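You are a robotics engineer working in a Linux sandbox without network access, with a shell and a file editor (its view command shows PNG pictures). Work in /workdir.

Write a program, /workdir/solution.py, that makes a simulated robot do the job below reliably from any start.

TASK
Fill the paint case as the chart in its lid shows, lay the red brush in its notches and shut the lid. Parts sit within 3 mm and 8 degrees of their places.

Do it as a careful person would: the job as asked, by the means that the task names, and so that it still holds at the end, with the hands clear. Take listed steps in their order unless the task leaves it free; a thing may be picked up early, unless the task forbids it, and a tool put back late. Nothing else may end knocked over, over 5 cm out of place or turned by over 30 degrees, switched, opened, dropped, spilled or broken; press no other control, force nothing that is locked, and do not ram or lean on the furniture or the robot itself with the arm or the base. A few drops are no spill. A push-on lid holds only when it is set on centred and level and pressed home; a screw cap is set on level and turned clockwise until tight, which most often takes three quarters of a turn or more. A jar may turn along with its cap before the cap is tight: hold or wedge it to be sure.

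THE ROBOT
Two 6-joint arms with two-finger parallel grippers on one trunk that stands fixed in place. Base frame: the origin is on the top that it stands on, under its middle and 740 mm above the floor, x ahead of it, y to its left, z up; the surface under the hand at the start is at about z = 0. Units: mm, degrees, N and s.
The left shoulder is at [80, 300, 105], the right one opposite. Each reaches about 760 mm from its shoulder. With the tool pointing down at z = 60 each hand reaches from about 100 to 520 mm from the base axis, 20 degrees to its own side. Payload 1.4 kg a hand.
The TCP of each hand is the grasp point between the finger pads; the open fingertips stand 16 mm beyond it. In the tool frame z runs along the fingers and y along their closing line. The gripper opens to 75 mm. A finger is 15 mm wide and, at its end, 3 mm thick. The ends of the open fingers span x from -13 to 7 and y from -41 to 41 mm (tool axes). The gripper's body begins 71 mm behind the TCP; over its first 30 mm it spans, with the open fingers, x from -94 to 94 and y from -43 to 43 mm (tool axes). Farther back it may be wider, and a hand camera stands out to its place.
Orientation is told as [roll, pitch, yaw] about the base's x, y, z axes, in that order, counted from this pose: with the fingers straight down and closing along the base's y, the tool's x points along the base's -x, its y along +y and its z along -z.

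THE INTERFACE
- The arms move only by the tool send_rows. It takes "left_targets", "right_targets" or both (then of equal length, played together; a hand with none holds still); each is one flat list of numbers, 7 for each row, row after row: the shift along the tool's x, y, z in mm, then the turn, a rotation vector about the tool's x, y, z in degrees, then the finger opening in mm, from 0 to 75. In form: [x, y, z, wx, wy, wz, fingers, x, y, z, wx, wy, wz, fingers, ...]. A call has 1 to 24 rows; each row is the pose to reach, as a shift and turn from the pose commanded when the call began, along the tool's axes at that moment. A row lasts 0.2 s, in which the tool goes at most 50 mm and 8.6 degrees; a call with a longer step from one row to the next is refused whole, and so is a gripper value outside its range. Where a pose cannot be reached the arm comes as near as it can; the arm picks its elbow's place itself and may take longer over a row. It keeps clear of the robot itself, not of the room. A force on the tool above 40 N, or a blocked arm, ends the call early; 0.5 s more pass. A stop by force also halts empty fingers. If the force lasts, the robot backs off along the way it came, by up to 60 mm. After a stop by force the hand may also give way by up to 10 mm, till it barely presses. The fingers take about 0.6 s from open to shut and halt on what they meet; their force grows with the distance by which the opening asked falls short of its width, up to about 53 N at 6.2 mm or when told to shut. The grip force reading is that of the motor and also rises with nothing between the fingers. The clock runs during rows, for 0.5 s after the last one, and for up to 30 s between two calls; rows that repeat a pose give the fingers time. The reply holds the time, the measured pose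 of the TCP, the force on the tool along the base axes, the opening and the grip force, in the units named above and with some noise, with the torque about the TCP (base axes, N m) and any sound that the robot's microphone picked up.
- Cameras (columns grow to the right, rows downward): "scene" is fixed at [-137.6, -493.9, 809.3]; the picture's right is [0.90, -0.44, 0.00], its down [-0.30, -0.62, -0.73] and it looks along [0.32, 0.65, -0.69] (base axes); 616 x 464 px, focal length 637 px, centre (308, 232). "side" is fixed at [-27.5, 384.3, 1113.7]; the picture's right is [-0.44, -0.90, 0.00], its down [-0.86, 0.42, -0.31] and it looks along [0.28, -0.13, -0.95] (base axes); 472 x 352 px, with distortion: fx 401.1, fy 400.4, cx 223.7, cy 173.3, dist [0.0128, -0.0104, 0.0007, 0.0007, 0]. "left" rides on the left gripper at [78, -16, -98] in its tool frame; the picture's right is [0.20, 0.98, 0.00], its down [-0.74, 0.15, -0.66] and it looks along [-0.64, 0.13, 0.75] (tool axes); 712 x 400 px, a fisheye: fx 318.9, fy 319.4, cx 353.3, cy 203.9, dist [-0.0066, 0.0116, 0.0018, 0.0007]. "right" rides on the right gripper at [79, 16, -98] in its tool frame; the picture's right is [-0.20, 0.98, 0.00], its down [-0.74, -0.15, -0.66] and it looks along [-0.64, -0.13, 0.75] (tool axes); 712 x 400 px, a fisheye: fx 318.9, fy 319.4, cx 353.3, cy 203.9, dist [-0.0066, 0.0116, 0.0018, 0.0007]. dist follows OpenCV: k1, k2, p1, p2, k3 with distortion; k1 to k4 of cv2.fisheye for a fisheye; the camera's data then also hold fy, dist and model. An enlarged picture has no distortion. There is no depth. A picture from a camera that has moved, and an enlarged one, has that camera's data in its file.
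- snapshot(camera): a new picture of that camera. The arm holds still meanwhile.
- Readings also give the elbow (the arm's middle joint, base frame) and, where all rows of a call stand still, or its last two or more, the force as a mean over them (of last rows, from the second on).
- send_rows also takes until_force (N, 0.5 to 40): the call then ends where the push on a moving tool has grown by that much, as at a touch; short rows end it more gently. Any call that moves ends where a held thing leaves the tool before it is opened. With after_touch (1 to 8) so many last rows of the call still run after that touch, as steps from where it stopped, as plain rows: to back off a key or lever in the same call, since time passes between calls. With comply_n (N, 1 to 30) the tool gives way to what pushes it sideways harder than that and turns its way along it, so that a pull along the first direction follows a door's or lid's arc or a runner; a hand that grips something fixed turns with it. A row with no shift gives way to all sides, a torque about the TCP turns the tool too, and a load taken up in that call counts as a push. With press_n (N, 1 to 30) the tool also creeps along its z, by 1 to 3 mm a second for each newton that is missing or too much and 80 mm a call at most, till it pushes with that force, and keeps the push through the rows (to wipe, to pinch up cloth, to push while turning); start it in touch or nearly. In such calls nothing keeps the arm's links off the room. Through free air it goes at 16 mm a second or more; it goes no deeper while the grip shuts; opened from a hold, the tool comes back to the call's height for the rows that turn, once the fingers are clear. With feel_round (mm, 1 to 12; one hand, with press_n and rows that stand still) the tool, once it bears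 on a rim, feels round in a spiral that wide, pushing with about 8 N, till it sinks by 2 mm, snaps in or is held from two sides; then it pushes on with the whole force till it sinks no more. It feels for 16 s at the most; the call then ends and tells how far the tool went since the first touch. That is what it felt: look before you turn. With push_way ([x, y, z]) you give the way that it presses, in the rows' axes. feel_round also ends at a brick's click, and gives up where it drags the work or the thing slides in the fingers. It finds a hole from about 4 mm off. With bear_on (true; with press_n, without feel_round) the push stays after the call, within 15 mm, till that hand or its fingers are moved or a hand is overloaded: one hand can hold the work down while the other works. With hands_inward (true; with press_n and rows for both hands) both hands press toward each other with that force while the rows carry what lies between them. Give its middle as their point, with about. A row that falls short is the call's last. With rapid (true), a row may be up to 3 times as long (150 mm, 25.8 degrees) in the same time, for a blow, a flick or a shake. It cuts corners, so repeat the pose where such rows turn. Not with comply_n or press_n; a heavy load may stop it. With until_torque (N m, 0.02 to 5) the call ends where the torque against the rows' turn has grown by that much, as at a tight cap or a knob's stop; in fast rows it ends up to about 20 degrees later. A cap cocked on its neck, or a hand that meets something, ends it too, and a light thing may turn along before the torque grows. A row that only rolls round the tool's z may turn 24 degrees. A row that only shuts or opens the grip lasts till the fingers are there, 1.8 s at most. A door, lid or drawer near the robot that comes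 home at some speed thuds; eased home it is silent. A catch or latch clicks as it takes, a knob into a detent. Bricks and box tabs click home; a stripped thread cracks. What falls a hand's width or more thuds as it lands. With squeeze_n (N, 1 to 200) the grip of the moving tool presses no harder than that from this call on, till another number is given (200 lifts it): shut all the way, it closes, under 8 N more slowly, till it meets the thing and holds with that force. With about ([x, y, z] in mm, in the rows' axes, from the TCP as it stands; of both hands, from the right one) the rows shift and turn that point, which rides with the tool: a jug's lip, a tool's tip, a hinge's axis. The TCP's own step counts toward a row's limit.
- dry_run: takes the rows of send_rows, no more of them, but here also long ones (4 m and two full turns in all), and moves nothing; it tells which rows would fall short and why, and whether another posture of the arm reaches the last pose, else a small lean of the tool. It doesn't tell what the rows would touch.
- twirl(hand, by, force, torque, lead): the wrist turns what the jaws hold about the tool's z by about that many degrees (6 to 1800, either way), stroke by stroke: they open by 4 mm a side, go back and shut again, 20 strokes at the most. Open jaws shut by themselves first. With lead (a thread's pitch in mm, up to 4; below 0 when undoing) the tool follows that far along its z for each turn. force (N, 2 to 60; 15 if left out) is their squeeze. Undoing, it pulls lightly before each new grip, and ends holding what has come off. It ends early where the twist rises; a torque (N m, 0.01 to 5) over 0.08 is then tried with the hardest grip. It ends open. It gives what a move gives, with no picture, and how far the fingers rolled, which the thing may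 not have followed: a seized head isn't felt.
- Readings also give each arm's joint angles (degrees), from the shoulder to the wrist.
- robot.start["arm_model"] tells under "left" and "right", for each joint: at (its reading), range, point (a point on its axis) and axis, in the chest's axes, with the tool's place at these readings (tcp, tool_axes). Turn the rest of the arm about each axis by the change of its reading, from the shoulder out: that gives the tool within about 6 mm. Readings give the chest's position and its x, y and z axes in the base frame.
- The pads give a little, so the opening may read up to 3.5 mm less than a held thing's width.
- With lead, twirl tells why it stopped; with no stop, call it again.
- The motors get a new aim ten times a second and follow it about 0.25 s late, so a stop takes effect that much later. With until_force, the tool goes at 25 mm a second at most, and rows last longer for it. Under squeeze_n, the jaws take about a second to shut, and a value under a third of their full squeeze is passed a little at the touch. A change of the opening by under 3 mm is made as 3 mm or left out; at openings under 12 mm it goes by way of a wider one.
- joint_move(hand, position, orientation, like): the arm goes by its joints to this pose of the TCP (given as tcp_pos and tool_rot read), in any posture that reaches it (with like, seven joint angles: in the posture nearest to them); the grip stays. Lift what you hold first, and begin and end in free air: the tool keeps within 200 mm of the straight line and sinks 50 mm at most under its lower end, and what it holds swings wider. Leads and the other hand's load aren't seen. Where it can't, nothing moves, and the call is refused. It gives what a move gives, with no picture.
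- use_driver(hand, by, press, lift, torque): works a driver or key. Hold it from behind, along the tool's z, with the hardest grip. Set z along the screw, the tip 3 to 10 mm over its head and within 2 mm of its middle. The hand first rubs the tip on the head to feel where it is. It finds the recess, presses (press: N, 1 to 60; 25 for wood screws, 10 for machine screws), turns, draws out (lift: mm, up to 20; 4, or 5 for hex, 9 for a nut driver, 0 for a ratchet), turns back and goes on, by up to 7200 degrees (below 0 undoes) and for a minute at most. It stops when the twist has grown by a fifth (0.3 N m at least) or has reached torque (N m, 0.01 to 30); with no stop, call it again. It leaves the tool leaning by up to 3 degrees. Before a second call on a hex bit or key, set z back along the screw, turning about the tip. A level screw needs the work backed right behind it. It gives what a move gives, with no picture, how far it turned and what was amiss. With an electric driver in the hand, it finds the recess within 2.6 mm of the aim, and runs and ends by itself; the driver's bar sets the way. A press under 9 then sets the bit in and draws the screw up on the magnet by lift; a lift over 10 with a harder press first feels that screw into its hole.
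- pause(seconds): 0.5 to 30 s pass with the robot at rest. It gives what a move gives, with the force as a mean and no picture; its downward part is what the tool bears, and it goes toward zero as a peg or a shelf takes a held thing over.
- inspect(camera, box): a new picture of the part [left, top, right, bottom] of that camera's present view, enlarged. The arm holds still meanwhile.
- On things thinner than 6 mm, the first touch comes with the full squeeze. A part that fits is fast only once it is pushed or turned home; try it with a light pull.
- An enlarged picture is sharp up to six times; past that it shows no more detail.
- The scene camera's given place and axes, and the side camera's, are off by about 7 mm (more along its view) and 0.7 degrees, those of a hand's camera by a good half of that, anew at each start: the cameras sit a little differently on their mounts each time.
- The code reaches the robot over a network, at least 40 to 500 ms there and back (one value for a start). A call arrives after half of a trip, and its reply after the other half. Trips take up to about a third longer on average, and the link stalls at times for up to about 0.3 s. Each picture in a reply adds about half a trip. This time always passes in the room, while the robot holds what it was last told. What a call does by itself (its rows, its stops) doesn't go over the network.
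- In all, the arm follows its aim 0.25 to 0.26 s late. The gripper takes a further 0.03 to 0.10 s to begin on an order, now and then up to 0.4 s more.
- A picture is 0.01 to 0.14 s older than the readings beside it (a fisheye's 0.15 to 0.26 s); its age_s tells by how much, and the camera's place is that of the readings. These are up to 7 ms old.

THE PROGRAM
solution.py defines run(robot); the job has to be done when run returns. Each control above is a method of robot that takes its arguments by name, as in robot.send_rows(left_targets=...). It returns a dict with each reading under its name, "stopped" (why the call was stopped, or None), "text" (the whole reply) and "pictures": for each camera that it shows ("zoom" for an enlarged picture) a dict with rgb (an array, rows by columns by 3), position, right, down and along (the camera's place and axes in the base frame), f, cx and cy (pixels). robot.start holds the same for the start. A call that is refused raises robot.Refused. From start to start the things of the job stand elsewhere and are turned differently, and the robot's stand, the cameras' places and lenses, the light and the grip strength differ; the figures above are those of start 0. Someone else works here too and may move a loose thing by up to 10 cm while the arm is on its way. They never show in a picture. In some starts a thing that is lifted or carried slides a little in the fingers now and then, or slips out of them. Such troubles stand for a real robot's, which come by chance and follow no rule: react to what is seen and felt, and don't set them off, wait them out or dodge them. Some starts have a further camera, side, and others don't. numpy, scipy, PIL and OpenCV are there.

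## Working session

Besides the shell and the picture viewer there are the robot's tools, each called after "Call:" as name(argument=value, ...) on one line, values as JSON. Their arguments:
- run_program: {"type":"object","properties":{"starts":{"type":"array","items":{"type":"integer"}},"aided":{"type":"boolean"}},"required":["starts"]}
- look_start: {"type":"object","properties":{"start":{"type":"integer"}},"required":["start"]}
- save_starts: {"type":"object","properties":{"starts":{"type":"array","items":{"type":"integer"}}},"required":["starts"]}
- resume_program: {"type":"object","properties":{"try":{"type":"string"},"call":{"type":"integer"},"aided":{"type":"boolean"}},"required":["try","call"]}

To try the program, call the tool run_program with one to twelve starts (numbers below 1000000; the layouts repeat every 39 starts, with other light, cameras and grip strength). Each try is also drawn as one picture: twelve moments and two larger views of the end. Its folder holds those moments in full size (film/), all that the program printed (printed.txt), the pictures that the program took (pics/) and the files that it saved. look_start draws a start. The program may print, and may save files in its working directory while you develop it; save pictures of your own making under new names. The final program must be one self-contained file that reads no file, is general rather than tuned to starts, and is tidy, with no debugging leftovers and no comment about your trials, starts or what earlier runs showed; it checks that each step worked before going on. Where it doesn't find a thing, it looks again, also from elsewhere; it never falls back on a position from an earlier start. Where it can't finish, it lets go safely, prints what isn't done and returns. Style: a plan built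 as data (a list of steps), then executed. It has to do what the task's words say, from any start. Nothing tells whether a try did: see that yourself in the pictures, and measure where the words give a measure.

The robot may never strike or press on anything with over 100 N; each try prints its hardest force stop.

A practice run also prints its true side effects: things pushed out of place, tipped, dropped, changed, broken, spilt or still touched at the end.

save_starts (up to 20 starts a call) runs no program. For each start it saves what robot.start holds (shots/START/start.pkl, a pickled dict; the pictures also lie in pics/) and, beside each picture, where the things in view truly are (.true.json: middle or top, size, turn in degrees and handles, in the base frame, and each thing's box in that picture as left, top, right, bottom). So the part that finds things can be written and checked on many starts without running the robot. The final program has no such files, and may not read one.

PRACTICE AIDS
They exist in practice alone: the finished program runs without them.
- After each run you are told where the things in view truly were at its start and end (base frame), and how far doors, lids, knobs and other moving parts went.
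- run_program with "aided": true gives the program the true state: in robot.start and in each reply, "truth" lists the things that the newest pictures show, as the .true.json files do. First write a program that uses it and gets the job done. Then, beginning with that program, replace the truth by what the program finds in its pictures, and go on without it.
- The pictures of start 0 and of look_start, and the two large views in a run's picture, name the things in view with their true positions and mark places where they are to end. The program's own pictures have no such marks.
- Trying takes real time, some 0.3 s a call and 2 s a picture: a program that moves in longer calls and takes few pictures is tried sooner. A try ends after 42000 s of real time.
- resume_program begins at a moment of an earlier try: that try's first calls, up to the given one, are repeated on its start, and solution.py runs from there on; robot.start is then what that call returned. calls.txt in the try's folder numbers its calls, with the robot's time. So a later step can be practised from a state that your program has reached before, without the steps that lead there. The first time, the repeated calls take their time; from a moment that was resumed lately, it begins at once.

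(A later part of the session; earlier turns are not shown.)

```bash
cd /workdir; cat src/47_find.py src/52_parts.py
```

```text
# ---------------------------------------------------------------------------
# Finding things in a picture
# ---------------------------------------------------------------------------

NEAR_STAGES = [moves(15, 3, 4, 2), moves(2, 1, 1, 1)]
FINE_STAGES = [moves(4, 4, 3, 3), moves(3, 1, 2, 1)]
ON_TABLE = (9, 9, 4, 3, 3, 6)
TABLE_SHADE, RIM_SHADE, PAINT_SHEEN, PAPER = 0.72, 1.0, 0.06, (1.02, 0.92, 0.86)
CLOSE = 3.2


def reaches(picture, pose, slack):
    """Ever shorter search lengths (pixels) for a thing whose guess may be slack mm off."""
    first = max(3.0, slack * picture.sharpness(pose[:3, 3]))
    return (*np.geomspace(first, 2, 2 + int(2.2 * np.log(first / 2))), 2)


def level_frames(points, yaws=(0,)):
    return frame(rot(2, np.asarray(yaws, float))[None], np.asarray(points)[:, None]).reshape(-1, 4, 4)


def peaks(poses, values, least, apart, most):
    """The best poses that score at least so much and lie well apart."""
    values, best = values.copy(), []
    while len(best) < most and len(values) and values.max() >= least:
        best.append(poses[values.argmax()])
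        values[norm(poses[:, :2, 3] - best[-1][:2, 3]) < apart] = -np.inf
    return best


def scored(score, poses, batch=3000):
    return np.concatenate([score(poses[k:k + batch]) for k in range(0, len(poses), batch)] + [[]])


def fit_case(picture, guess, filled, lid, slack=3.0):
    """The case's fit near a guess, or None if the picture does not bear it out."""
    fit = fit_edges(picture, guess, lambda eye: case_edges(filled, lid, eye), reaches(picture, guess, slack), [9] * 6)
    if fit.share < 0.62 or fit.found < 70 or tilt_of(fit.pose) > 9 or abs(fit.pose[2, 3]) > 30:
        return None
    thing, solids = tray_marks(filled), CASE_SOLID + lid_blocks(HERE, lid) + seated_blocks(filled, 1.0)
    thing = thing[(thing[:, 3] != WOOD) | (unit(picture.eye(fit.pose) - thing[:, :3])[:, 2] > 0.5)]
    return fit if match(picture, fit.pose[None], thing, solids, 0.15)[0] > 0.45 else None


def find_case(picture, guesses, stages, filled, lid):
    """Search for the case from a set of level guesses."""
    thing, solids = tray_marks(filled), CASE_SOLID + lid_blocks(HERE, lid)[:1]
    thing = thing[in_sight(thing[:, :3], picture.eye(guesses[len(guesses) // 2]), seated_blocks(filled, 0.5))]

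    def score(poses):
        return likeness(picture, poses, thing, solids)[0]

    if len(guesses) > 300:
        guesses = guesses[np.argsort(scored(lambda poses: likeness(picture, poses, thing[::5])[0], guesses))[-300:]]
    starts = [*seek(score, guesses, stages, 4), *guesses[:len(guesses) == 1]]
    fits = [fit_case(picture, pose, filled, lid, 5.0) for pose in starts]
    return max(filter(None, fits), key=lambda fit: fit.found * fit.share, default=None)


def fit_pan(picture, guess, slack=3.0, spread=ON_TABLE):
    """A pan's fit near a guess, or None. White paint shows no edge, so it is also tried without."""
    for painted, least in ((True, 0.62), (False, 0.7)):
        fit = fit_edges(picture, guess, partial(pan_edges, painted=painted), reaches(picture, guess, slack), spread)
        if fit.share > least and fit.found > 22:
            return fit
    return None


def find_pans(picture, places):
    """Fits of the pans that stand upright on the table at any of these places."""
    def score(poses):
        return match(picture, poses, PAN_MARKS, PAN_SOLID)

    places = places[picture.shows(picture.pixels(places), 0) & (picture.sharpness(places) > 0.42)]
    poses = level_frames(places)
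    poses = poses[scored(lambda some: match(picture, some, BLOB_CORE), poses) > 0.5]
    poses = poses[scored(lambda some: match(picture, some, BLOB_RING), poses) > 0.45]
    poses = level_frames(poses[:, :3, 3], range(0, 180, 20))
    fits = []
    for pose in peaks(poses, scored(score, poses), 0.42, 26, 24):
        pose = seek(score, pose, [moves(3, 1.5, 12, 4)])[0]
        in_view = picture.shows(picture.pixels(apply(pose, loop(12, 18, PAN[2], 4)))).mean() > 0.7
        fit = fit_pan(picture, pose, 4.0) if in_view and score(pose[None])[0] > 0.52 else None
        if fit and score(fit.pose[None])[0] > 0.55:
            fits.append(fit)
    return fits


def find_lodged_pan(picture, case, seat):
    """The frame, in the case's, of a pan in or on the rim of a well, or None."""
    def edges(guess, painted):
        def above_tray(eye):
            rows = pan_edges(eye, painted)
            return rows[apply(guess, rows[:, :3])[:, 2] > TRAY_Z + 3]
        return above_tray

    leans = [(0, 0, 0, 0, 0, 0), (0, 0, 5, 0, 0, 0)] + [v for s in (1, -1) for v in (
        (0, 0, 2.5, 8 * s, 0, 0), (0, 0, 2.5, 0, 12 * s, 0))]
    for painted in (True, False):
        fits = [fit_edges(picture, case @ guess, edges(guess, painted), reaches(picture, case @ guess, 1.5),
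                          (2, 2, 2, 3, 3, 3)) for guess in seat @ from_vector(leans)]
        best = max(fits, key=lambda fit: fit.share + 0.08 * (fit is fits[0]))
        if best.share > 0.6 and best.found > 15:
            return inv(case) @ best.pose
    return None


def sits(pan, seat):
    off = inv(seat) @ pan
    return norm(off[:2, 3]) < 2.6 and off[2, 3] < 1.8 and tilt_of(off) < 5


def fit_brush(picture, guess, slack=4.0, height_spread=2.0):
    spread = (9, 9, height_spread, 0.1, height_spread / 2, 6)
    fit = fit_edges(picture, guess, brush_edges, np.repeat(reaches(picture, guess, slack), 2), spread)
    return fit if fit.share > 0.58 and fit.found > 20 else None


def find_brush(picture, height):
    """The fit of a brush that lies level at about this height, or None."""
    def score(poses):
        return match(picture, poses, BRUSH_MARKS, least=0.8)

    places = picture.on_plane(np.argwhere((picture.kinds[RED] > 0.7) & (picture.hidden == 0))[:, ::-1], height)
    places = np.unique(np.round(places[picture.sharpness(places) > 0.42] / (5, 5, 0.5)) * (5, 5, 0.5), axis=0)
    poses, fits = level_frames(places, range(0, 360, 6)) @ shift((BRUSH_HALF - FERRULE[0]) / 2), []
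    for pose in peaks(poses, scored(score, poses), 0.45, 60, 2):
        for guess in (pose, pose @ flat(FERRULE[0] - BRUSH_HALF, 0, 180)):
            fit = fit_brush(picture, seek(score, guess, [moves(5, 1, 4, 1)])[0])
            fits += [(score(fit.pose[None])[0] + fit.share, fit)] if fit else []
    rating, fit = max(fits, key=lambda rated: rated[0], default=(0, None))
    return fit if rating > 1.35 else None


def find_shut_case(picture, guess):
    """The fit of the case with its lid down, or None."""
    guess = seek(lambda poses: likeness(picture, poses, SHUT_MARKS)[0], guess, [moves(40, 4, 9, 3), moves(3, 1, 2, 1)])[0]
    fit = fit_edges(picture, guess, shut_edges, reaches(picture, guess, 6), (9, 9, 2, 1, 1, 5))
    covered = match(picture, fit.pose[None], SHUT_MARKS[SHUT_MARKS[:, 3] == WOOD], least=0.3)[0] > 0.7
    return fit if covered and fit.share > 0.65 and fit.found > 30 and tilt_of(fit.pose) < 3 else None


def colour_at(picture, points, least=0.5):
    """The median colour at those of the points that the picture shows, if enough of them."""
    pixels = picture.pixels(points)
    shown = picture.shows(pixels)
    return np.median(picture.sample(pixels[shown]), 0) if shown.mean() >= least else None


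def pan_colour(picture, pose):
    """The paint's colour as it would be on white paper, judged by the pan's white rim or else by the table round it."""
    paint = colour_at(picture, apply(pose, grid(np.linspace(-6, 6, 5), np.linspace(-11, 11, 7), (PAN[2],))))
    if picture.sharpness(pose[:3, 3]) > CLOSE:
        rim = picture.pixels(apply(pose, loop(11.2, 17.2, PAINT_Z[0], 1)))
        rim = picture.sample(rim[picture.shows(rim)])
        return None if paint is None or len(rim) < 40 else paint / np.percentile(rim[:, 1], 70) * RIM_SHADE - PAINT_SHEEN
    pixels = picture.pixels(apply(level(pose), np.vstack([loop(12 + d, 18 + d, 0, 5) for d in (10, 18)])))
    pixels = pixels[picture.shows(pixels) & (picture.sample(pixels, picture.kinds[GREEN]) > 0.7)]
    if paint is None or len(pixels) < 8:
        return None
    return paint / np.percentile(picture.sample(pixels)[:, 1], 65) * TABLE_SHADE - PAINT_SHEEN


def swatch_colour(picture, case, k):
    """A swatch's colour against that of the paper beside it."""
    swatch = lid_frame(case, LID_OPEN) @ shift(*SWATCHES[k])
    if unit(picture.eye(swatch))[2] > -0.4:
        return None
    ink = colour_at(picture, apply(swatch, grid(np.linspace(-7, 7, 5), np.linspace(-11, 11, 7), (0,))), 0.7)
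    paper = colour_at(picture, apply(swatch, grid((-17.5, 17.5), np.linspace(-12, 12, 7), (0,))))
    if ink is None or paper is None or abs(tints(paper)[0]) > 0.2 or paper[1] < 50:
        return None
    return ink / paper * PAPER


# ---------------------------------------------------------------------------
# The parts that are moved
# ---------------------------------------------------------------------------

def colour_gap(a, b, shade=0.28):
    """How unlike two colours are, in standard deviations; shade may dim either by a share, and gloss may pale it."""
    a, b = np.broadcast_arrays(np.maximum(a, 0) + 0.1, np.maximum(b, 0) + 0.1)
    middle = np.sqrt(a * b)
    causes = np.stack([(1 - 0.1 / middle) * np.asarray(shade)[..., None], 0.055 / middle], -1)
    spread = causes @ np.swapaxes(causes, -1, -2) + np.eye(3) * (0.035 + 0.008 / middle[..., None]) ** 2
    d = np.log(a / b)[..., None]
    return np.sqrt((d * np.linalg.solve(spread, d)).sum((-1, -2)))


def best_colour(readings):
    """The median of (sharpness, colour) readings, in which the sharp ones count most."""
    weights, colours = np.array([sharpness ** 2 for sharpness, _ in readings]), np.array([c for _, c in readings])
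    return colours[np.argmin(norm(colours[:, None] - colours) @ weights)]


@dataclass
class Grip:
    """tool is the tool's frame in a part's as the fingers come down, squared that after the pads have turned the part."""
    tool: np.ndarray
    squared: np.ndarray
    width: float
    opening: float
    liking: float


@cache
def grip_frame(heading, pitch, lowest, aside=0.0, lean=0.0):
    """A tool frame with the pads' ends over the origin, or aside of it, and the fingers' lowest corner at a height."""
    r = rot(2, heading) @ rot(0, lean) @ rot(1, pitch) @ TOOL_DOWN
    corners = np.array([(TIP_FRONT, 0, TIP_Z), (TIP_BACK, 0, TIP_Z), (-13, 0, 6)]) @ r.T
    x, y, _ = r @ (-1, 0, 12) + rot(2, heading) @ (aside, 0, 0)
    return frame(r, (-x, -y, lowest - corners[:, 2].min()))


GAPE, NARROW_GAPE = 16.0, 7.0
PITCHES = (-60, -50, -40, -30, -20, -10, 0, 10, 20, 30, 40)


@dataclass(eq=False)
class Pan:
    """pose is None while a hand holds it; doubt tells how far off it may be."""
    pose: np.ndarray
    doubt: float
    readings: list = field(default_factory=list)

    NAME, SQUEEZE, MIDDLE, LYING_Z, LET_GO_Z = "pan", 30, (0, 0, PAN[2] / 2), 0.0, 0.0
    SIDES = ((0, PAN[1], 0.0), (180, PAN[1], 0.0), (90, PAN[0], -2.0), (270, PAN[0], -2.0))
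    BALLS = balls(grid((-12, 0, 12), (-18, 0, 18), (0, 15)), 0)
    block, edges = staticmethod(pan_block), staticmethod(pan_edges)

    @property
    def colour(self):
        return best_colour(self.readings)

    @property
    def seen_closely(self):
        return any(sharpness > CLOSE for sharpness, _ in self.readings)

    def grips(self, z):
        lowest, gape = (7.0, GAPE) if z < 1.5 else (8.5, NARROW_GAPE)
        return [Grip(*[grip_frame(heading, pitch, lowest)] * 2, width, width + gape, liking - 0.06 * abs(pitch - 5))
                for heading, width, liking in self.SIDES for pitch in PITCHES]

    def makeshift_grips(self):
        """Off-centre, leaning and skew grips, good enough to get a pan out of a tight place."""
        ways = [way for way in itertools.product((0, 1, -1), repeat=3) if not (way[0] and way[2])]
        return [Grip(grip_frame(heading + 20 * skew, pitch, 7.0, aside * (15 - width / 4), lean * 380 / width),
                     grip_frame(heading, pitch, 7.0), width, width + 10 + 8 * abs(skew),
                     -2 - 0.04 * abs(pitch) - abs(aside) - 1.2 * abs(lean) - 1.5 * abs(skew))
                for heading, width, _ in self.SIDES for pitch in PITCHES for aside, lean, skew in ways]

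    def locate(self, picture):
        guess = seek(lambda poses: likeness(picture, poses, PAN_MARKS, PAN_SOLID)[0], self.pose,
                     [moves(9, 3, 10, 5), moves(2, 1, 4, 2)])[0] if self.pose[2, 3] < 1.5 else self.pose
        return fit_pan(picture, guess, 2.5, (5, 5, 5, 4, 4, 4))


@dataclass(eq=False)
class Brush:
    """Its x runs from the middle toward the bristles."""
    pose: np.ndarray
    doubt: float

    NAME, SQUEEZE, MIDDLE, LYING_Z, LET_GO_Z = "brush", 20, (0, 0, 0), BRUSH_RADIUS, BRUSH_RADIUS + 1.5
    BALLS = balls(line((-74, 0, 0), (74, 0, 0), 12), BRUSH_RADIUS)
    block, edges = staticmethod(brush_block), staticmethod(brush_edges)

    def grips(self, z, places=(-15, 0, 15)):
        """Being round, it can be taken off its rest by leaning fingers."""
        lowest, width = -min(5.0, z - 0.8), 2 * BRUSH_RADIUS
        opening = width + (NARROW_GAPE if z == LAID_Z else GAPE)
        squares = [(shift(x) @ grip_frame(heading, pitch, lowest), -0.06 * abs(pitch) - 0.1 * abs(x))
                   for heading in (0, 180) for pitch in PITCHES for x in places]
        return [Grip(frame(rot(0, lean)) @ square, square, width, opening + abs(lean) / 6, liking - 0.12 * abs(lean))
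                for square, liking in squares for lean in ((0, 17, -17, 34, -34) if z == REST_Z else (0,))]

    def makeshift_grips(self):
        return self.grips(self.pose[2, 3], (-24, 24))

    def locate(self, picture):
        guesses = [seek(lambda poses: likeness(picture, poses, BRUSH_MARKS)[0], picture.at_height(self.pose, z),
                        [moves(12, 2, 6, 2), moves(2, 1, 1, 1)])[0] for z in (REST_Z, 11.0, BRUSH_RADIUS)]
        fits = [fit_brush(picture, guess, 4.5, 4.0) for guess in guesses]
        return max(filter(None, fits), key=lambda fit: fit.found * fit.share, default=None)


class Load:
    """A part in a hand. gripped is its frame in the tool's as the pads squared it, held that as last seen."""

    SLIPS = shift(z=12) @ from_vector(grid((0, -4, 4), (0,), (0, 4, 8), (0,), (0, -12, 12), (0,))) @ shift(z=-12)

    def __init__(self, part, seen, width):
        self.part, self.width = part, width
        self.closing = np.abs(seen[1, :3]) == np.abs(seen[1, :3]).max()
        axis = seen[:3, :3] @ self.closing
        square = Rotation.from_rotvec(np.cross(axis * np.sign(axis[1]), (0, 1, 0))).as_matrix()
        self.gripped = self.held = frame(square @ seen[:3, :3], seen[:3, 3])
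        self.held[1, 3] -= apply(self.held, part.MIDDLE)[1]

    def balls(self):
        return np.column_stack([apply(self.held, self.part.BALLS[:, :3]), self.part.BALLS[:, 3]])

    def find(self, picture, tool):
        """See how the part sits now. Between the pads it can only slide along them and turn about the closing line."""
        def fit(guess, slide, turn):
            spread = np.r_[np.where(self.closing, 0.4, slide), np.where(self.closing, turn, 0.7)]
            return fit_edges(picture, tool @ guess, self.part.edges, reaches(picture, tool, 2.0), spread)

        best = fit(self.gripped, 0.7, 1.0)
        if best.share < 0.8:
            slipped = max((fit(slip @ self.gripped, 3.0, 6.0) for slip in self.SLIPS), key=lambda f: f.found * f.share)
            dbg('  load %.2f/%d slipped %.2f/%d' % (best.share, best.shown, slipped.share, slipped.shown))  #D
            if slipped.found > 1.2 * best.found and slipped.share > 0.5:
                best, self.gripped = slipped, inv(tool) @ slipped.pose
        if best.share < 0.42:
            raise Awkward(f"the {self.part.NAME} is not seen in the hand")
        self.held = inv(tool) @ best.pose
```

```bash
cd /workdir; cat src/55_scene.py src/60_job.py
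```

```text
# ---------------------------------------------------------------------------
# What is known of the things
# ---------------------------------------------------------------------------

ALIKE = 3.6


class Scene:
    """The things on the table, kept up to date from each wide picture."""

    def __init__(self, trodden):
        self.table, self.trodden = Table(), trodden
        self.case, self.case_doubt, self.lid, self.seen_shut = None, np.inf, LID_OPEN, False
        self.swatches = [[] for _ in WELLS]
        self.pans, self.filled = [], {}
        self.brush, self.rest, self.brush_height, self.brush_laid = None, None, REST_Z, False

    def lid_blocks(self):
        return [] if self.case is None else lid_blocks(self.case, self.lid)

    def lying(self):
        """The loose parts that no hand holds."""
        return [part for part in self.pans + [self.brush] if part and part.pose is not None]

    def in_case(self, pose):
        return self.case is not None and (np.abs(apply(inv(self.case), pose[:3, 3])[:2]) < CASE_HALF).all()

    def low_blocks(self, without=None):
        boxes = [part.block(part.pose) for part in self.lying() if part is not without]
        if self.case is not None:
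            boxes += case_blocks(self.case) + notch_blocks(self.case)
            boxes += [pan_block(self.case @ SEATS[k]) for k in self.filled]
        return boxes + ([] if self.rest is None else rest_blocks(self.rest))

    def obstacles(self, without=None):
        """Till the case is found, its lid may stand anywhere."""
        lid = self.lid_blocks() or [block(HERE, (170, -900, 0), (900, 900, 175))]
        return self.low_blocks(without) + lid + [self.table]

    def complete(self):
        return self.brush and len(self.assignment()) + len(self.filled) == len(WELLS)

    def take_in(self, picture, arm=None):
        """Bring everything up to date from a wide picture. Gives the case's fit in it, or None."""
        case = self.track_case(picture, arm)
        self.track_pans(picture, arm)
        self.track_brush(picture)
        self.table.add(picture, self.lid_blocks())
        self.update_table()
        return case

    def update_table(self):
        lid = [] if self.case is None else lid_blocks(self.case, LID_OPEN)[:1]
        self.table.update(self.low_blocks() + lid + self.trodden + FOOT_PLATES)

    def track_case(self, picture, arm):
        """Find the case in a picture, near where it was if that is known. Gives the fit or None."""
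        if self.case is None:
            self.table.add(picture, [])
            places = Table.CELLS[::2, ::2][cv2.erode(np.uint8(~self.table.bare), disc(11))[::2, ::2] > 0]
            places = places[picture.shows(picture.pixels(places)) & (picture.sharpness(places) > 0.42)]
            places = places[(norm(places - (350, 0, 0)) < 420) & (places[:, 0] > 130)]
            guesses = level_frames(places, range(0, 360, 6))
            fit = find_case(picture, guesses, FINE_STAGES, self.filled, self.lid) if len(places) else None
        elif self.lid == 0:
            fit = find_shut_case(picture, self.case)
            self.seen_shut |= fit is not None
            if fit is None and find_case(picture, self.case[None], NEAR_STAGES, self.filled, LID_OPEN):
                self.lid = LID_OPEN
            return fit
        else:
            fit = self.refind_case(picture)
        if fit is None:
            return None
        if arm:
            arm.learn(picture, fit, is_case=True)
        doubt = picture.doubt(fit.pose[:3, 3])
        if self.case is None or doubt < self.case_doubt + 8 or norm(fit.pose[:2, 3] - self.case[:2, 3]) > 1.5 * doubt:
            self.place_case(arm.reckoning.case if arm else fit.pose, doubt)
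        for k, readings in enumerate(self.swatches if self.lid == LID_OPEN else []):
            colour = swatch_colour(picture, fit.pose, k)
            if colour is not None:
                readings.append((picture.sharpness(fit.pose[:3, 3]), colour))
        return fit

    def place_case(self, pose, doubt):
        """Parts that lie in the case go along with it."""
        case = level(pose)
        for part in self.lying():
            if self.in_case(part.pose):
                part.pose = case @ inv(self.case) @ part.pose
        self.case, self.case_doubt = case, doubt

    def take_up(self, part):
        part.pose = None
        self.brush_height = BRUSH_RADIUS if part is self.brush else self.brush_height

    def seat(self, pan, well):
        self.pans.remove(pan)
        self.filled[well] = pan

    def unseat(self, well, pose):
        """Count a well's pan as loose again; pose is in the case's frame."""
        self.pans.append(self.filled.pop(well))
        self.pans[-1].pose = self.case @ pose

    def lose(self, part, pose):
        """Forget a part that has fallen at this pose, so that it is looked for."""
        self.pans = [pan for pan in self.pans if pan is not part]
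        self.brush = None if part is self.brush else self.brush
        self.table.unseen[norm(Table.CELLS[..., :2] - pose[:2, 3]) < 90] = 1.0

    def refind_case(self, picture):
        tray = apply(self.case, grid(np.linspace(-110, 110, 7), (-60, -14, 42), (TRAY_Z,)))
        if (picture.shows(picture.pixels(tray)) & in_sight(tray, picture.pose[:3, 3], self.lid_blocks())).sum() < 4:
            return None
        near = find_case(picture, self.case[None], NEAR_STAGES, self.filled, self.lid)
        if near and near.share > 0.78:
            return near
        far = find_case(picture, self.case @ moves(120, 7, 30, 5), FINE_STAGES, self.filled, self.lid)
        return max(filter(None, (near, far)), key=lambda fit: fit.found * fit.share, default=None)

    def track_pans(self, picture, arm):
        """Merge the pans in a picture with the known ones; forget those in whose place it shows bare table."""
        places = Table.CELLS[40:-20, 30:-30].reshape(-1, 3)
        if self.case is not None:
            places = places[case_blocks(self.case)[0].distance(places) > 8]
        sightings = []
        for fit in find_pans(picture, places):
            colour, doubt = pan_colour(picture, fit.pose), picture.doubt(fit.pose[:3, 3])
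            if colour is not None and doubt < 45:
                sightings.append(Pan(level(fit.pose), doubt, [(picture.sharpness(fit.pose[:3, 3]), colour)]))
        lying = [pan for pan in self.pans if pan.pose is not None]
        costs = np.array([[norm(new.pose[:2, 3] - old.pose[:2, 3]) / (12 + new.doubt + old.doubt)
                           + colour_gap(new.colour, old.colour) / 5 for old in lying] for new in sightings])
        costs = np.minimum(costs.reshape(len(sightings), len(lying)), 1.4)
        pairs = [(sightings[i], lying[j]) for i, j in zip(*linear_sum_assignment(costs)) if costs[i, j] < 1.4]
        for new, old in pairs:
            old.readings += new.readings
            if new.doubt < old.doubt + 3:
                old.pose, old.doubt = new.pose, new.doubt
        met = [pan for pair in pairs for pan in pair]
        self.pans = [pan for pan in self.pans if pan in met or pan not in lying or not self.gone(picture, pan)]
        self.pans += [pan for pan in sightings if pan not in met]

    @staticmethod
    def gone(picture, part):
        """Whether the picture shows bare table all over where a part should be."""
        place = part.pose[:3, 3] * (1, 1, 0)
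        reach = 1 + picture.doubt(place) / 2
        pixels = picture.pixels(place + grid((-reach, 0, reach), (-reach, 0, reach), (8,)))
        return (picture.sharpness(place) > 0.6 and picture.shows(pixels, 12).all()
                and picture.sample(pixels, picture.kinds[GREEN]).mean() > 0.85)

    def track_brush(self, picture):
        """The brush is taken to lie on its rest till a hand has had it."""
        known = self.brush
        if self.brush_laid or known and known.pose is None:
            return
        fit = find_brush(picture, self.brush_height)
        if fit is None:
            self.brush = None if known and self.gone(picture, known) else known
            return
        pose = picture.at_height(fit.pose, LAID_Z if self.in_case(fit.pose) else self.brush_height)
        doubt = picture.doubt(pose[:3, 3])
        whole = picture.shows(picture.pixels(apply(pose, [(x, 0, 0) for x in (-BRUSH_HALF, *FERRULE)]))).all()
        if known is None or norm(pose[:2, 3] - known.pose[:2, 3]) > (15 + 2 * doubt if whole else 70) or (
                whole and doubt < known.doubt + 3):
            self.brush = known or Brush(pose, doubt)
            self.brush.pose, self.brush.doubt = pose, doubt
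            self.rest = level(pose) if pose[2, 3] == REST_Z else self.rest

    def assignment(self):
        """For each empty well whose colour has been found, the pan."""
        wells = [k for k, readings in enumerate(self.swatches) if readings and k not in self.filled]
        if not wells or not self.pans:
            return {}
        chart = np.array([best_colour(self.swatches[k]) for k in wells])
        shade = np.array([0.15 if pan.seen_closely else 0.28 for pan in self.pans])
        costs = np.minimum(colour_gap(chart[:, None], np.array([pan.colour for pan in self.pans]), shade), ALIKE)
        return {wells[i]: self.pans[j] for i, j in zip(*linear_sum_assignment(costs ** 2)) if costs[i, j] < ALIKE}

    def hiding_places(self):
        """Points on the table where something may still lie unseen, each with how likely that is."""
        weight = self.table.unseen * ~self.table.under(self.low_blocks() + FOOT_PLATES, 10)
        weight = cv2.erode(weight, disc(2))[::4, ::4]
        places = Table.CELLS[::4, ::4] + (0, 0, 8)
        middle = (330, 0, 0) if self.case is None else self.case[:3, 3]
        weight = weight * ramp(norm(places - middle), 620, 380)
        weight *= ramp(np.minimum(*(norm(places - arm_base(side)) for side in SIDE)), 760, 640)
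        weight *= np.where(self.table.at(self.table.to_edge, places) > 0, 1.0, 0.15)
        return places[weight > 0.01], weight[weight > 0.01]


# ---------------------------------------------------------------------------
# Getting about and looking round
# ---------------------------------------------------------------------------

def other(side):
    return "right" if side == "left" else "left"


def shifted(before, after, period=360):
    return norm(before[:2, 3] - after[:2, 3]) > 16 or abs(wrap(yaw_of(before) - yaw_of(after), period)) > 9


class Rig:
    """The two arms and the cameras in the scene."""

    def __init__(self, robot):
        self.robot, self.rng = robot, np.random.default_rng(0)
        self.reckoning = Reckoning()
        self.arms = {side: Arm(robot, side, self.reckoning) for side in SIDE}
        self.scene = Scene([arm.shadow() for arm in self.arms.values()] + [block(HERE, (-50, -50, 0), (50, 50, 1))])
        self.fixed = {name: Picture(data) for name, data in robot.start["pictures"].items() if name not in SIDE}

    def space(self, arm, opening, without=None, other_at=None, loaded=True):
        """The room for an arm; other_at is a tool frame at which to imagine the other arm."""
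        mate = self.arms[other(arm.side)]
        return Space(arm.side, self.scene.obstacles(without), opening, arm.load_balls() if loaded else None,
                     mate.balls(other_at), arm.spoilt)

    def travel(self, arm, goal, opening=None, wary=False):
        """Go to a tool frame by a clear way. If wary, stop short of it to see that the case has stayed put."""
        opening = arm.opening if opening is None else opening
        way = self.space(arm, arm.width if arm.load else max(opening, arm.opening)).way(arm.aim, goal, self.rng)
        if way is None:
            raise Blocked(f"no clear way for the {arm.side} arm")
        pace = 2.0 if arm.load else 3.5
        far = np.flatnonzero(norm(way[:, :3, 3] - goal[:3, 3]) > 90)
        if wary and len(far) > 3:
            arm.move(way[:far[-1] + 1], opening, pace)
            case, way = self.scene.case, way[far[-1] + 1:]
            self.glance(arm)
            if shifted(case, self.scene.case):
                raise Moved("the case")
        arm.move(way, opening, pace)

    def berth(self, arm):
        """A place near its own base where an arm is out of the way."""
        space = Space(arm.side, self.scene.obstacles(), OPEN)
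        out = SIDE[arm.side]
        tools = space.tools([(bearing * out, radius, z, 0, pitch, 0) for bearing in (30, 10, -10, -30)
                             for radius in (190, 240) for z, pitch in ((130, -10), (205, -25))])
        return tools[np.argmax(np.minimum(space.gaps(tools), 20) - 0.1 * np.arange(len(tools)))]

    def park(self, arm):
        berth = self.berth(arm)
        if norm(arm.aim[:3, 3] - berth[:3, 3]) > 10 or norm(to_vector(inv(arm.aim) @ berth)[3:]) > 5:
            self.travel(arm, berth)

    def hide_robot(self, picture, looking=None):
        for arm in self.arms.values():
            centres, radii = arm.balls()
            count = sum(map(len, LINK_BALLS[:2])) if arm is looking else len(radii)
            picture.hide_balls(centres[:count], np.maximum(radii[:count], 9))
        for post in POSTS:
            centres = line(post.a, post.b, 20)
            picture.hide_balls(centres, np.full(len(centres), post.radius))
        return picture

    def glance(self, arm):
        """Take in a wide picture from a hand's camera."""
        picture = self.hide_robot(arm.glance(), arm)
        if arm.load:
            arm.hide_load(picture, 6.0)
        return picture, self.scene.take_in(picture, arm)

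    def zoom_fixed(self, name, middle, reach):
        """Take in a fixed camera's enlarged picture of a square on the table, if that is in its view."""
        lens = self.fixed[name]
        pixels = lens.pixels(middle + grid((-reach, reach), (-reach, reach), (0, 30)))
        low, high = np.clip(pixels.min(0), 0, lens.size), np.clip(pixels.max(0), 0, lens.size)
        if (high - low).min() > 25 and np.abs(pixels).max() < 5000:
            zoom = self.robot.inspect(camera=name, box=np.r_[low, high].astype(int).tolist())["pictures"]["zoom"]
            self.scene.take_in(self.hide_robot(Picture(zoom, lens.gain)))

    def scan_fixed(self):
        """Go over the table with the fixed cameras wherever something may still be hiding."""
        for name, lens in self.fixed.items():
            picture = self.hide_robot(Picture(self.robot.snapshot(camera=name)["pictures"][name], lens.gain))
            self.scene.take_in(picture)
            tiles = list(grid((20, 290, 540), (-420, -140, 140, 420), (0,)))
            while tiles and not self.scene.complete():
                places, weights = self.scene.hiding_places()
                weights = weights * picture.shows(picture.pixels(places)) * (self.scene.table.at(
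                    self.scene.table.to_edge, places) > 0) * in_sight(places, picture.pose[:3, 3], self.scene.lid_blocks())
                gains = [weights @ (np.abs(places - tile)[:, :2].max(1) < 150) for tile in tiles]
                if max(gains) < 1.0:
                    break
                self.zoom_fixed(name, tiles.pop(int(np.argmax(gains))), 175)

    def view(self, places, weights, normal=(0, 0, 1), least=0.5, sides=tuple(SIDE)):
        """Move a hand to where its camera sees most of the places, and take that in. False if there is no such view."""
        if len(places) > 350:
            chosen = self.rng.choice(len(places), 350, p=weights / weights.sum())
            places, weights = places[chosen], np.full(350, weights.sum() / 350)
        offers = []
        for arm in (self.arms[side] for side in sides if not self.arms[side].load and self.arms[side].at_lid is None):
            space = self.space(arm, OPEN)
            options = self.rng.uniform((-130, 130, 70, -118, -60, -40), (130, 620, 330, 118, 15, 40), (4000, 6))
            options = options[joint_room(joints_of(arm.side, space.tools(options))) > 6]
            cameras = space.tools(options) @ arm.mount
            way = cameras[:, None, :3, 3] - places
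            worth = (arm.lens.shows(arm.lens.project(apply(inv(cameras), places)), 30) * ramp(norm(way), 640, 330)
                     * ramp((unit(way) * normal).sum(-1), 0.2, 0.6)
                     * in_sight(places, cameras[:, None, :3, 3], self.scene.lid_blocks()[:1])) @ weights
            rating = worth / (1 + space.length(options, space.coordinates(arm.aim)) / 2500)
            best = np.argsort(-rating)[:200]
            best = best[(space.gaps(space.tools(options[best])) > 18) & (worth[best] > least)]
            offers += [(rating[k], arm, space, space.tools(options[k])) for k in best[:3]]
        for _, arm, space, tool in sorted(offers, key=lambda offer: -offer[0]):
            way = space.way(arm.aim, tool, self.rng)
            if way is not None:
                arm.move(way, OPEN, pace=3.5)
                self.glance(arm)
                return True
        return False

    def look_again(self, found):
        """Search afresh for something that is not where it was."""
        self.scene.table.unseen = np.maximum(self.scene.table.unseen, 0.15)
        self.scan_fixed()
        for _ in range(8):
            if found() or not self.view(*self.scene.hiding_places()):
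                break
```

```bash
cd /workdir; cat src/62_carry.py
```

```text
# ---------------------------------------------------------------------------
# Choosing how to move a part
# ---------------------------------------------------------------------------

STANDOFF = (60.0, 35.0)


@dataclass
class Move:
    rating: float
    arm: Arm
    grip: Grip
    goal: np.ndarray


def rate_stops(space, tools):
    """How well a hand can come down to each tool frame, by its clearance and its joints' room; -inf if not at all."""
    stops = np.array([shift(z=z) @ tools for z in (0.0, 7.0, STANDOFF[-1])])
    room = joint_room(joints_of(space.side, stops)).min(0)
    ratings = np.full(len(tools), -np.inf)
    worth = np.flatnonzero(room > 4)
    if len(worth):
        down, low, high = space.gaps(stops[:, worth]).reshape(3, -1)
        gap = np.minimum(low, high)
        reach = norm(tools[worth, :2, 3] - arm_base(space.side)[:2])
        rating = np.minimum(gap, 9) + 0.4 * np.minimum(room[worth], 14) - 0.008 * reach - 2 * np.maximum(4 - gap, 0)
        ratings[worth] = np.where((down > 0.3) & (gap > 1.5), rating - space.dislike(tools[worth]), -np.inf)
    return ratings


def release_opening(width):
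    """Between two seated pans of a row, and beside the brush, the fingers have little room."""
    return width + (12.0 if width == PAN[1] else NARROW_GAPE)


def free_arms(rig):
    """Each arm that may pick something up, with where the other one will be meanwhile."""
    for arm in rig.arms.values():
        mate = rig.arms[other(arm.side)]
        if arm.at_lid is None:
            yield arm, rig.berth(mate) if mate.at_lid is None else mate.at_lid


def rate_grips(rig, arm, other_at, part, grips, poses, letting_go=False):
    """For each grip and each pose of the part, how well the hand can stand there."""
    openings = np.array([release_opening(grip.width) if letting_go else grip.opening for grip in grips])
    tools = np.reshape([grip.squared if letting_go else grip.tool for grip in grips], (-1, 1, 4, 4))
    tools = np.reshape(poses, (1, -1, 4, 4)) @ tools
    ratings = np.zeros(tools.shape[:2])
    for opening in set(openings):
        some = tools[openings == opening]
        space = rig.space(arm, opening, part, other_at, loaded=False)
        ratings[openings == opening] = scored(partial(rate_stops, space), some.reshape(-1, 4, 4), 300).reshape(some.shape[:2])
    return ratings


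def best_first(ratings, things):
    return [(ratings[k], things[k]) for k in np.argsort(-ratings) if ratings[k] > -np.inf]


def ways_to_pick(rig, part, makeshift=False):
    """For each free arm: the other arm's place, and the rated grips by which it can take the part, best first."""
    grips = part.grips(part.pose[2, 3]) + (part.makeshift_grips() if makeshift else [])
    for arm, other_at in free_arms(rig):
        ratings = rate_grips(rig, arm, other_at, part, grips, part.pose)[:, 0] + [grip.liking for grip in grips]
        yield arm, other_at, best_first(ratings, grips)


def best_grip(rig, part, makeshift=False):
    return max((rated[0][0] for _, _, rated in ways_to_pick(rig, part, makeshift) if rated), default=-np.inf)


def best_move(rig, part, goals, likings=0.0, most_grips=99, makeshift=False):
    """The best way in which one hand can bring a part to one of the goals, or None."""
    found = []
    for arm, other_at, rated in ways_to_pick(rig, part, makeshift):
        if rated and len(goals):
            picks, grips = zip(*rated[:most_grips])
            ratings = np.c_[list(picks)] + rate_grips(rig, arm, other_at, part, grips, goals, letting_go=True) + likings
            i, j = np.unravel_index(ratings.argmax(), ratings.shape)
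            found += [Move(ratings[i, j], arm, grips[i], goals[j])] if ratings[i, j] > -np.inf else []
    return max(found, key=lambda move: move.rating, default=None)


def free_spots(rig, part, near, count=100):
    """Frames at which to let a part go on bare table, well away from everything; mostly near a point."""
    scene, table = rig.scene, rig.scene.table
    x, y, yaw = rig.rng.uniform((100, -450, 0), (520, 450, 360), (2000, 3)).T
    spots = frame(rot(2, yaw), np.column_stack([x, y, np.full(len(x), part.LET_GO_Z)]))
    points = apply(spots, part.BALLS[::2, :3])
    gaps = [o.distance(points) for o in scene.low_blocks(part) + FOOT_PLATES]
    gaps += [o.distance(points) - 50 for o in POSTS + [table]] + [table.at(table.to_edge, points) - 50]
    gaps += [o.distance(points + (0, 0, z)) - 45 for o in lid_blocks(scene.case, LID_OPEN) for z in (0, 150)]
    spots = spots[(np.min(gaps, (0, 2)) > 24) & table.at(table.bare, spots[:, :3, 3])]
    distances = norm(spots[:, :3, 3] - (near + (280, 0, 0)) / 2)
    return spots[np.argsort(distances * rig.rng.uniform(0.3, 1, len(spots)))[:count]]


def move_aside(rig, part, goals=None):
    """A move to a free spot, or None. If there are goals, one more move has to bring the part to one of them."""
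    spots, likings = free_spots(rig, part, part.pose[:3, 3]), 0.0
    if goals is not None:
        grips, onward = part.grips(part.LYING_Z), np.full(len(spots), -np.inf)
        for arm, other_at in free_arms(rig):
            ratings = rate_grips(rig, arm, other_at, part, grips, goals, letting_go=True).max(1)
            for rating, grip in best_first(ratings + [grip.liking for grip in grips], grips)[:8]:
                onward = np.maximum(onward, rating + rate_grips(rig, arm, other_at, part, [grip], spots)[0])
        spots, likings = spots[onward > -np.inf], 1.5 * onward[onward > -np.inf]
    return best_move(rig, part, spots, likings, 6, makeshift=best_grip(rig, part) < 4)


# ---------------------------------------------------------------------------
# Picking up and putting down
# ---------------------------------------------------------------------------

def raised(rig, arm, tool, opening, heights, without=None):
    """The tool frame lifted by the first of the heights that leaves it room."""
    tools = np.array([shift(z=z) @ tool for z in heights])
    room = np.minimum(rig.space(arm, opening, without).gaps(tools), 2 * joint_room(joints_of(arm.side, tools)))
    return tools[np.argmax(np.minimum(room, 10) - 0.01 * np.arange(len(tools)))]


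def look_closely(rig, arm, part):
    """Measure a lying part from near by; gives its frame as this hand sees it."""
    picture = arm.look(apply(part.pose, (0, 0, 8)), 145 if isinstance(part, Pan) else 260)
    fit = part.locate(picture)
    if fit is None:
        rig.scene.lose(part, part.pose)
        raise Moved(f"the {part.NAME}")
    if isinstance(part, Pan):
        colour = pan_colour(picture, fit.pose)
        dbg('colour', np.array2string(colour, precision=2) if colour is not None else None, np.array2string(part.colour, precision=2), picture.sharpness(fit.pose[:3, 3]))  #D
        part.readings += [] if colour is None else [(picture.sharpness(fit.pose[:3, 3]), colour)]
        if part.pose[2, 3] < 1.5 and tilt_of(part.pose) < 1:
            arm.learn(picture, fit, is_case=False)
    return fit.pose


def pick(rig, part, move, still_wanted=lambda: True):
    arm, grip, scene = move.arm, move.grip, rig.scene
    mate, opening = rig.arms[other(arm.side)], grip.opening
    if mate.at_lid is None:
        rig.park(mate)
    planned, case = part.pose, scene.case
    rig.travel(arm, raised(rig, arm, planned @ grip.tool, opening, STANDOFF), opening, wary=near_lid(scene, planned))
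    rig.glance(arm)
    if part not in scene.pans + [scene.brush] or shifted(planned, part.pose, 180) or not still_wanted():
        raise Moved(f"the {part.NAME}")
    if shifted(case, scene.case):
        raise Moved("the case")
    if abs(wrap(yaw_of(part.pose) - yaw_of(planned))) > 90:
        if isinstance(part, Brush):
            raise Moved("the brush")
        part.pose = part.pose @ flat(0, 0, 180)
    if part.doubt > 10:
        part.pose = level(look_closely(rig, arm, part), part.pose[2, 3])
    arm.settle(shift(z=16) @ part.pose @ grip.tool)
    pose = look_closely(rig, arm, part)
    dbg('close', to_vector(inv(part.pose) @ pose), arm.offsets)  #D
    if not still_wanted():
        raise Setback("the pan is not of the colour that it seemed")
    arm.settle(pose @ grip.tool @ inv(arm.tool) @ arm.aim, (0, 0, -9.0))
    arm.move(opening=0, squeeze_n=part.SQUEEZE)
    if not grip.width - 4 < arm.width < max(grip.width + 2, opening - 8):
        arm.move(opening=opening)
        raise Setback(f"the fingers did not close on the {part.NAME}")
    arm.load = Load(part, inv(arm.tool) @ pose, arm.width)
    scene.take_up(part)
    arm.move(raised(rig, arm, arm.aim, arm.width, (33.0, 25.0)), pace=1.2)


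def near_lid(scene, pose):
    return min(box.distance(pose[:3, 3] + (0, 0, 100)) for box in scene.lid_blocks()) < 170


def look_at_load(arm, measure=True):
    """A close picture with the held part marked as hidden in it, after finding anew how that sits in the fingers."""
    load = arm.load
    picture = arm.look(arm.tool[:3, 3], 190 if isinstance(load.part, Pan) else 260)
    if measure:
        load.find(picture, arm.tool)
    arm.hide_load(picture, 0.7)
    return picture


def let_go(rig, arm, opening):
    """Open the fingers and lift them clear."""
    load, arm.load = arm.load, None
    load.part.pose, load.part.doubt = arm.tool @ load.held, 6.0
    arm.move(opening=opening)
    arm.move([shift(z=12) @ arm.aim, raised(rig, arm, arm.aim, opening, (32.0, 24.0))], pace=0.8)


def set_down(rig, arm, *wanted):
    """Stand the held part on the table: at a wanted frame if the way there is clear, else on any free spot."""
    spots = free_spots(rig, arm.load.part, arm.tool[:3, 3], 200)
    tools = shift(z=1) @ spots @ inv(arm.load.held)
    ratings = scored(partial(rate_stops, rig.space(arm, arm.width + GAPE, loaded=False)), tools)
    others = best_first(ratings - 0.02 * norm(tools[:, :3, 3] - arm.tool[:3, 3]), spots)[:20:5]
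    for goal in [*wanted, *(spot for _, spot in others)]:
        with suppress(Blocked):
            rig.travel(arm, raised(rig, arm, goal @ inv(arm.load.held), arm.width, (33.0, 25.0)))
            break
    else:
        raise Setback(f"there is no free spot for the {arm.load.part.NAME}")
    with suppress(Awkward):
        look_at_load(arm)
    part, held = arm.load.part, arm.load.held
    arm.move(shift(z=5) @ goal @ inv(held), pace=0.8)
    arm.lower(held[:3, 3], goal[2, 3] - 1.0, np.array([0, 0, 1.0]))
    let_go(rig, arm, arm.width + GAPE)
    part.pose = level(part.pose, part.LYING_Z)
    rig.glance(arm)


# ---------------------------------------------------------------------------
# Putting parts into the case
# ---------------------------------------------------------------------------

def measure_case(rig, arm, picture):
    """The case's frame as this hand sees it in a close picture."""
    scene = rig.scene
    fit = find_case(picture, scene.case[None], NEAR_STAGES, scene.filled, scene.lid)
    if fit is None:
        raise Moved("the case")
    arm.learn(picture, fit, is_case=True)
    scene.place_case(fit.pose, 4.0)
    return fit.pose


def approach(rig, arm, goals):
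    """Bring the held part over the one of the goals (in the case's frame) that suits its grip, and give that goal."""
    scene, held = rig.scene, arm.load.held
    rig.park(rig.arms[other(arm.side)])
    ratings = rate_stops(rig.space(arm, arm.width + 3, loaded=False), shift(z=2) @ scene.case @ goals @ inv(held))
    if ratings.max() == -np.inf:
        raise Awkward(f"the {arm.load.part.NAME} cannot be put in as it is held")
    goal, case = goals[ratings.argmax()], scene.case
    rig.travel(arm, raised(rig, arm, case @ goal @ inv(held), arm.width, (30.0, 24.0)), wary=True)
    rig.glance(arm)
    if shifted(case, scene.case):
        raise Moved("the case")
    return goal


class Seating:
    """A held pan on its way into a well, which leaves it only half a millimetre a side.

    The pan is tilted, its low corner dipped into the well and slid into the well's corner; then it can go down.
    gaps are from the low corner to the well's two walls, height is that corner's over the tray.
    """

    TILT, HOVER_GAP, DIP = (4.5, 6.0), 3.0, -1.6

    def __init__(self, rig, arm, well):
        self.rig, self.arm, self.mouth = rig, arm, shift(*WELLS[well], TRAY_Z)
        self.place = rig.scene.case @ self.mouth
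        self.signs = max(grid((1, -1), (1, -1)), key=self.rate_corner)
        self.measure()

    @property
    def corner(self):
        return np.r_[self.signs * PAN[:2] / 2, 0]

    def rate_corner(self, signs):
        """The corner toward the arm's base is best, unless the tilted hand would come near the lid."""
        self.signs, arm = signs, self.arm
        tool = self.place @ self.posed(self.HOVER_GAP, 8.0) @ inv(arm.load.gripped)
        room = min(self.rig.space(arm, arm.width, loaded=False).gaps(tool)[0], joint_room(joints_of(arm.side, tool)))
        return min(room, 5) + 0.8 * signs @ np.sign(apply(inv(self.place), arm_base(arm.side))[:2])

    def measure(self, sunk=False):
        """A sunk pan's lower edges are hidden, so its place in the hand is then taken as it was."""
        arm = self.arm
        self.place = measure_case(self.rig, arm, look_at_load(arm, not sunk)) @ self.mouth
        self.pan = inv(self.place) @ arm.tool @ arm.load.held
        low = apply(self.pan, self.corner)
        self.gaps, self.height = WELL_HALF - self.signs * low[:2], low[2]
        dbg('gaps', self.gaps, 'h %.1f' % low[2], 'pan', to_vector(self.pan), 'held', to_vector(arm.load.held)[:3], 'sunk' * sunk)  #D

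    def posed(self, gaps, height, tilt=1.0):
        r = rot(1, self.TILT[1] * tilt * self.signs[0]) @ rot(0, -self.TILT[0] * tilt * self.signs[1])
        return frame(r, np.r_[self.signs * (np.array(WELL_HALF) - gaps), height]) @ shift(*-self.corner)

    def aim_for(self, pan):
        """The aim that moves the pan from where it was measured to this frame."""
        return self.place @ pan @ inv(self.place @ self.pan) @ self.arm.aim

    def hover(self):
        for n in range(7):
            wanted = self.posed(self.HOVER_GAP, 4.0 if self.height < 12 else 6.0)
            aim = between(self.arm.aim, self.aim_for(wanted), [1.0 if n < 2 else 0.7])[0]
            self.arm.settle(aim, self.place[:3, :3] @ np.r_[3 * self.signs, -6])
            self.measure()
            turn = to_vector(inv(wanted) @ self.pan)[3:]
            if (np.abs(self.gaps - self.HOVER_GAP).max() < 1.8 and 1 < self.height < 9
                    and abs(turn[2]) < 0.6 and norm(turn) < 1.8):
                break

    def slide(self):
        """Whether the low corner got into the well's corner."""
        up = self.place[:3, 2]
        self.arm.lower(apply(self.arm.load.held, self.corner), self.place[:3, 3] @ up + self.DIP, up)
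        step = np.r_[self.signs * (self.gaps + 2.8), 0]
        for _ in range(5):
            self.arm.move(shift(*self.place[:3, :3] @ step) @ self.arm.aim, pace=0.2)
            self.measure(sunk=True)
            if self.gaps.min() < (-2.2 if self.height < -1.0 else -0.9):
                break
            if self.gaps.max() < 0.75 and self.height < -0.6:
                return True
            step = np.r_[self.signs * (self.gaps + 0.8) * (self.gaps > 0.6), np.clip(self.DIP - self.height, -2, 1)]
        return False

    def sink(self):
        """Whether the pan went down."""
        self.arm.move([self.aim_for(self.posed(self.gaps, -4.5, 0.8)), self.aim_for(self.posed(self.gaps + 1, -7, 0.1))],
                      pace=0.25)
        self.measure(sunk=True)
        return self.pan[2, 3] < -2.5 and np.abs(self.pan[:2, 3]).max() < 2.8


def seat_pan(rig, arm, well):
    if approach(rig, arm, well_goals(well))[0, 0] < 0:
        arm.load.gripped = arm.load.gripped @ flat(0, 0, 180)
    for _ in range(4):
        seating = Seating(rig, arm, well)
        seating.hover()
        if seating.slide() and seating.sink():
            break
        arm.move(shift(z=14) @ arm.tool, pace=0.5)
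    else:
        raise Awkward("the pan did not go into its well")
    part = arm.load.part
    let_go(rig, arm, release_opening(PAN[np.abs(arm.load.held[1, :2]).argmax()]))
    confirm_seat(rig, arm, part, well)


def confirm_seat(rig, arm, pan, well):
    """See that the pan sits in its well, and that those beside it still do."""
    scene = rig.scene
    scene.seat(pan, well)
    picture = arm.look(apply(scene.case, SEATS[well, :3, 3]), 190)
    try:
        case = measure_case(rig, arm, picture)
    except Moved:
        scene.unseat(well, SEATS[well])
        raise
    for k in list(scene.filled):
        top = apply(case @ SEATS[k], loop(*PAN[:2] / 2, PAN[2], 4))
        if k == well or picture.shows(picture.pixels(top)).all() and picture.sharpness(top).mean() > 2.4:
            pose = find_lodged_pan(picture, case, SEATS[k])
            dbg('lodged', k, None if pose is None else to_vector(inv(SEATS[k]) @ pose))  #D
            if k == well if pose is None else not sits(pose, SEATS[k]):
                scene.unseat(k, SEATS[k] if pose is None else pose)
    if well not in scene.filled:
        raise Setback("the pan does not sit in its well")


def lay_in_notches(rig, arm):
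    scene, brush = rig.scene, arm.load.part
    goal = approach(rig, arm, BRUSH_GOALS)
    height = 14.0
    for _ in range(8):
        place = measure_case(rig, arm, look_at_load(arm)) @ goal
        off = inv(place) @ arm.tool @ arm.load.held
        ends = apply(off, [(-NOTCH_X, 0, 0), (NOTCH_X, 0, 0)])
        dbg('brush off', to_vector(off), 'held', to_vector(arm.load.held)[:3])  #D
        if abs(off[0, 3]) < 1.2 and np.abs(ends[:, 1]).max() < 1.5 and np.ptp(ends[:, 2]) < 2.5 and off[2, 3] < 11:
            break
        upright = frame(rot(0, np.degrees(np.arctan2(off[2, 1], off[2, 2]))), (0, 0, height))
        arm.settle(place @ upright @ inv(place @ off) @ arm.aim)
        height = 8.5
    arm.lower(arm.load.held[:3, 3], (place[:3, 3] + 0.5 * place[:3, 2]) @ place[:3, 2], place[:3, 2])
    let_go(rig, arm, release_opening(2 * BRUSH_RADIUS))
    brush.pose = scene.case @ goal
    confirm_brush(rig, arm)


def confirm_brush(rig, arm):
    scene, brush = rig.scene, rig.scene.brush
    picture = arm.look(brush.pose[:3, 3], 260)
    fit = brush.locate(picture)
    if fit is None:
        scene.lose(brush, brush.pose)
        raise Setback("the brush is not seen in its notches")
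    seen, hidden = inv(picture.pose) @ fit.pose, picture.hidden.copy()
    picture.hide(apply(seen, brush_block(HERE, 1.0).corners()))
    case, picture.hidden = measure_case(rig, arm, picture), hidden
    free = inv(case) @ picture.pose @ seen
    fit = fit_brush(picture, case @ level(free, LAID_Z), 3.0, 0.3)
    laid = free if fit is None else inv(case) @ fit.pose
    brush.pose = scene.case @ level(laid, LAID_Z)
    dbg('laid', to_vector(free), to_vector(laid))  #D
    scene.brush_laid = (norm(laid[:2, 3] - (0, NOTCH_Y)) < 2.2 and abs(yaw_of(laid)) < 3
                        and abs(free[2, 3] - LAID_Z) < 4 and tilt_of(free) < 3.5)
    if not scene.brush_laid:
        raise Setback("the brush does not lie right in its notches")
```

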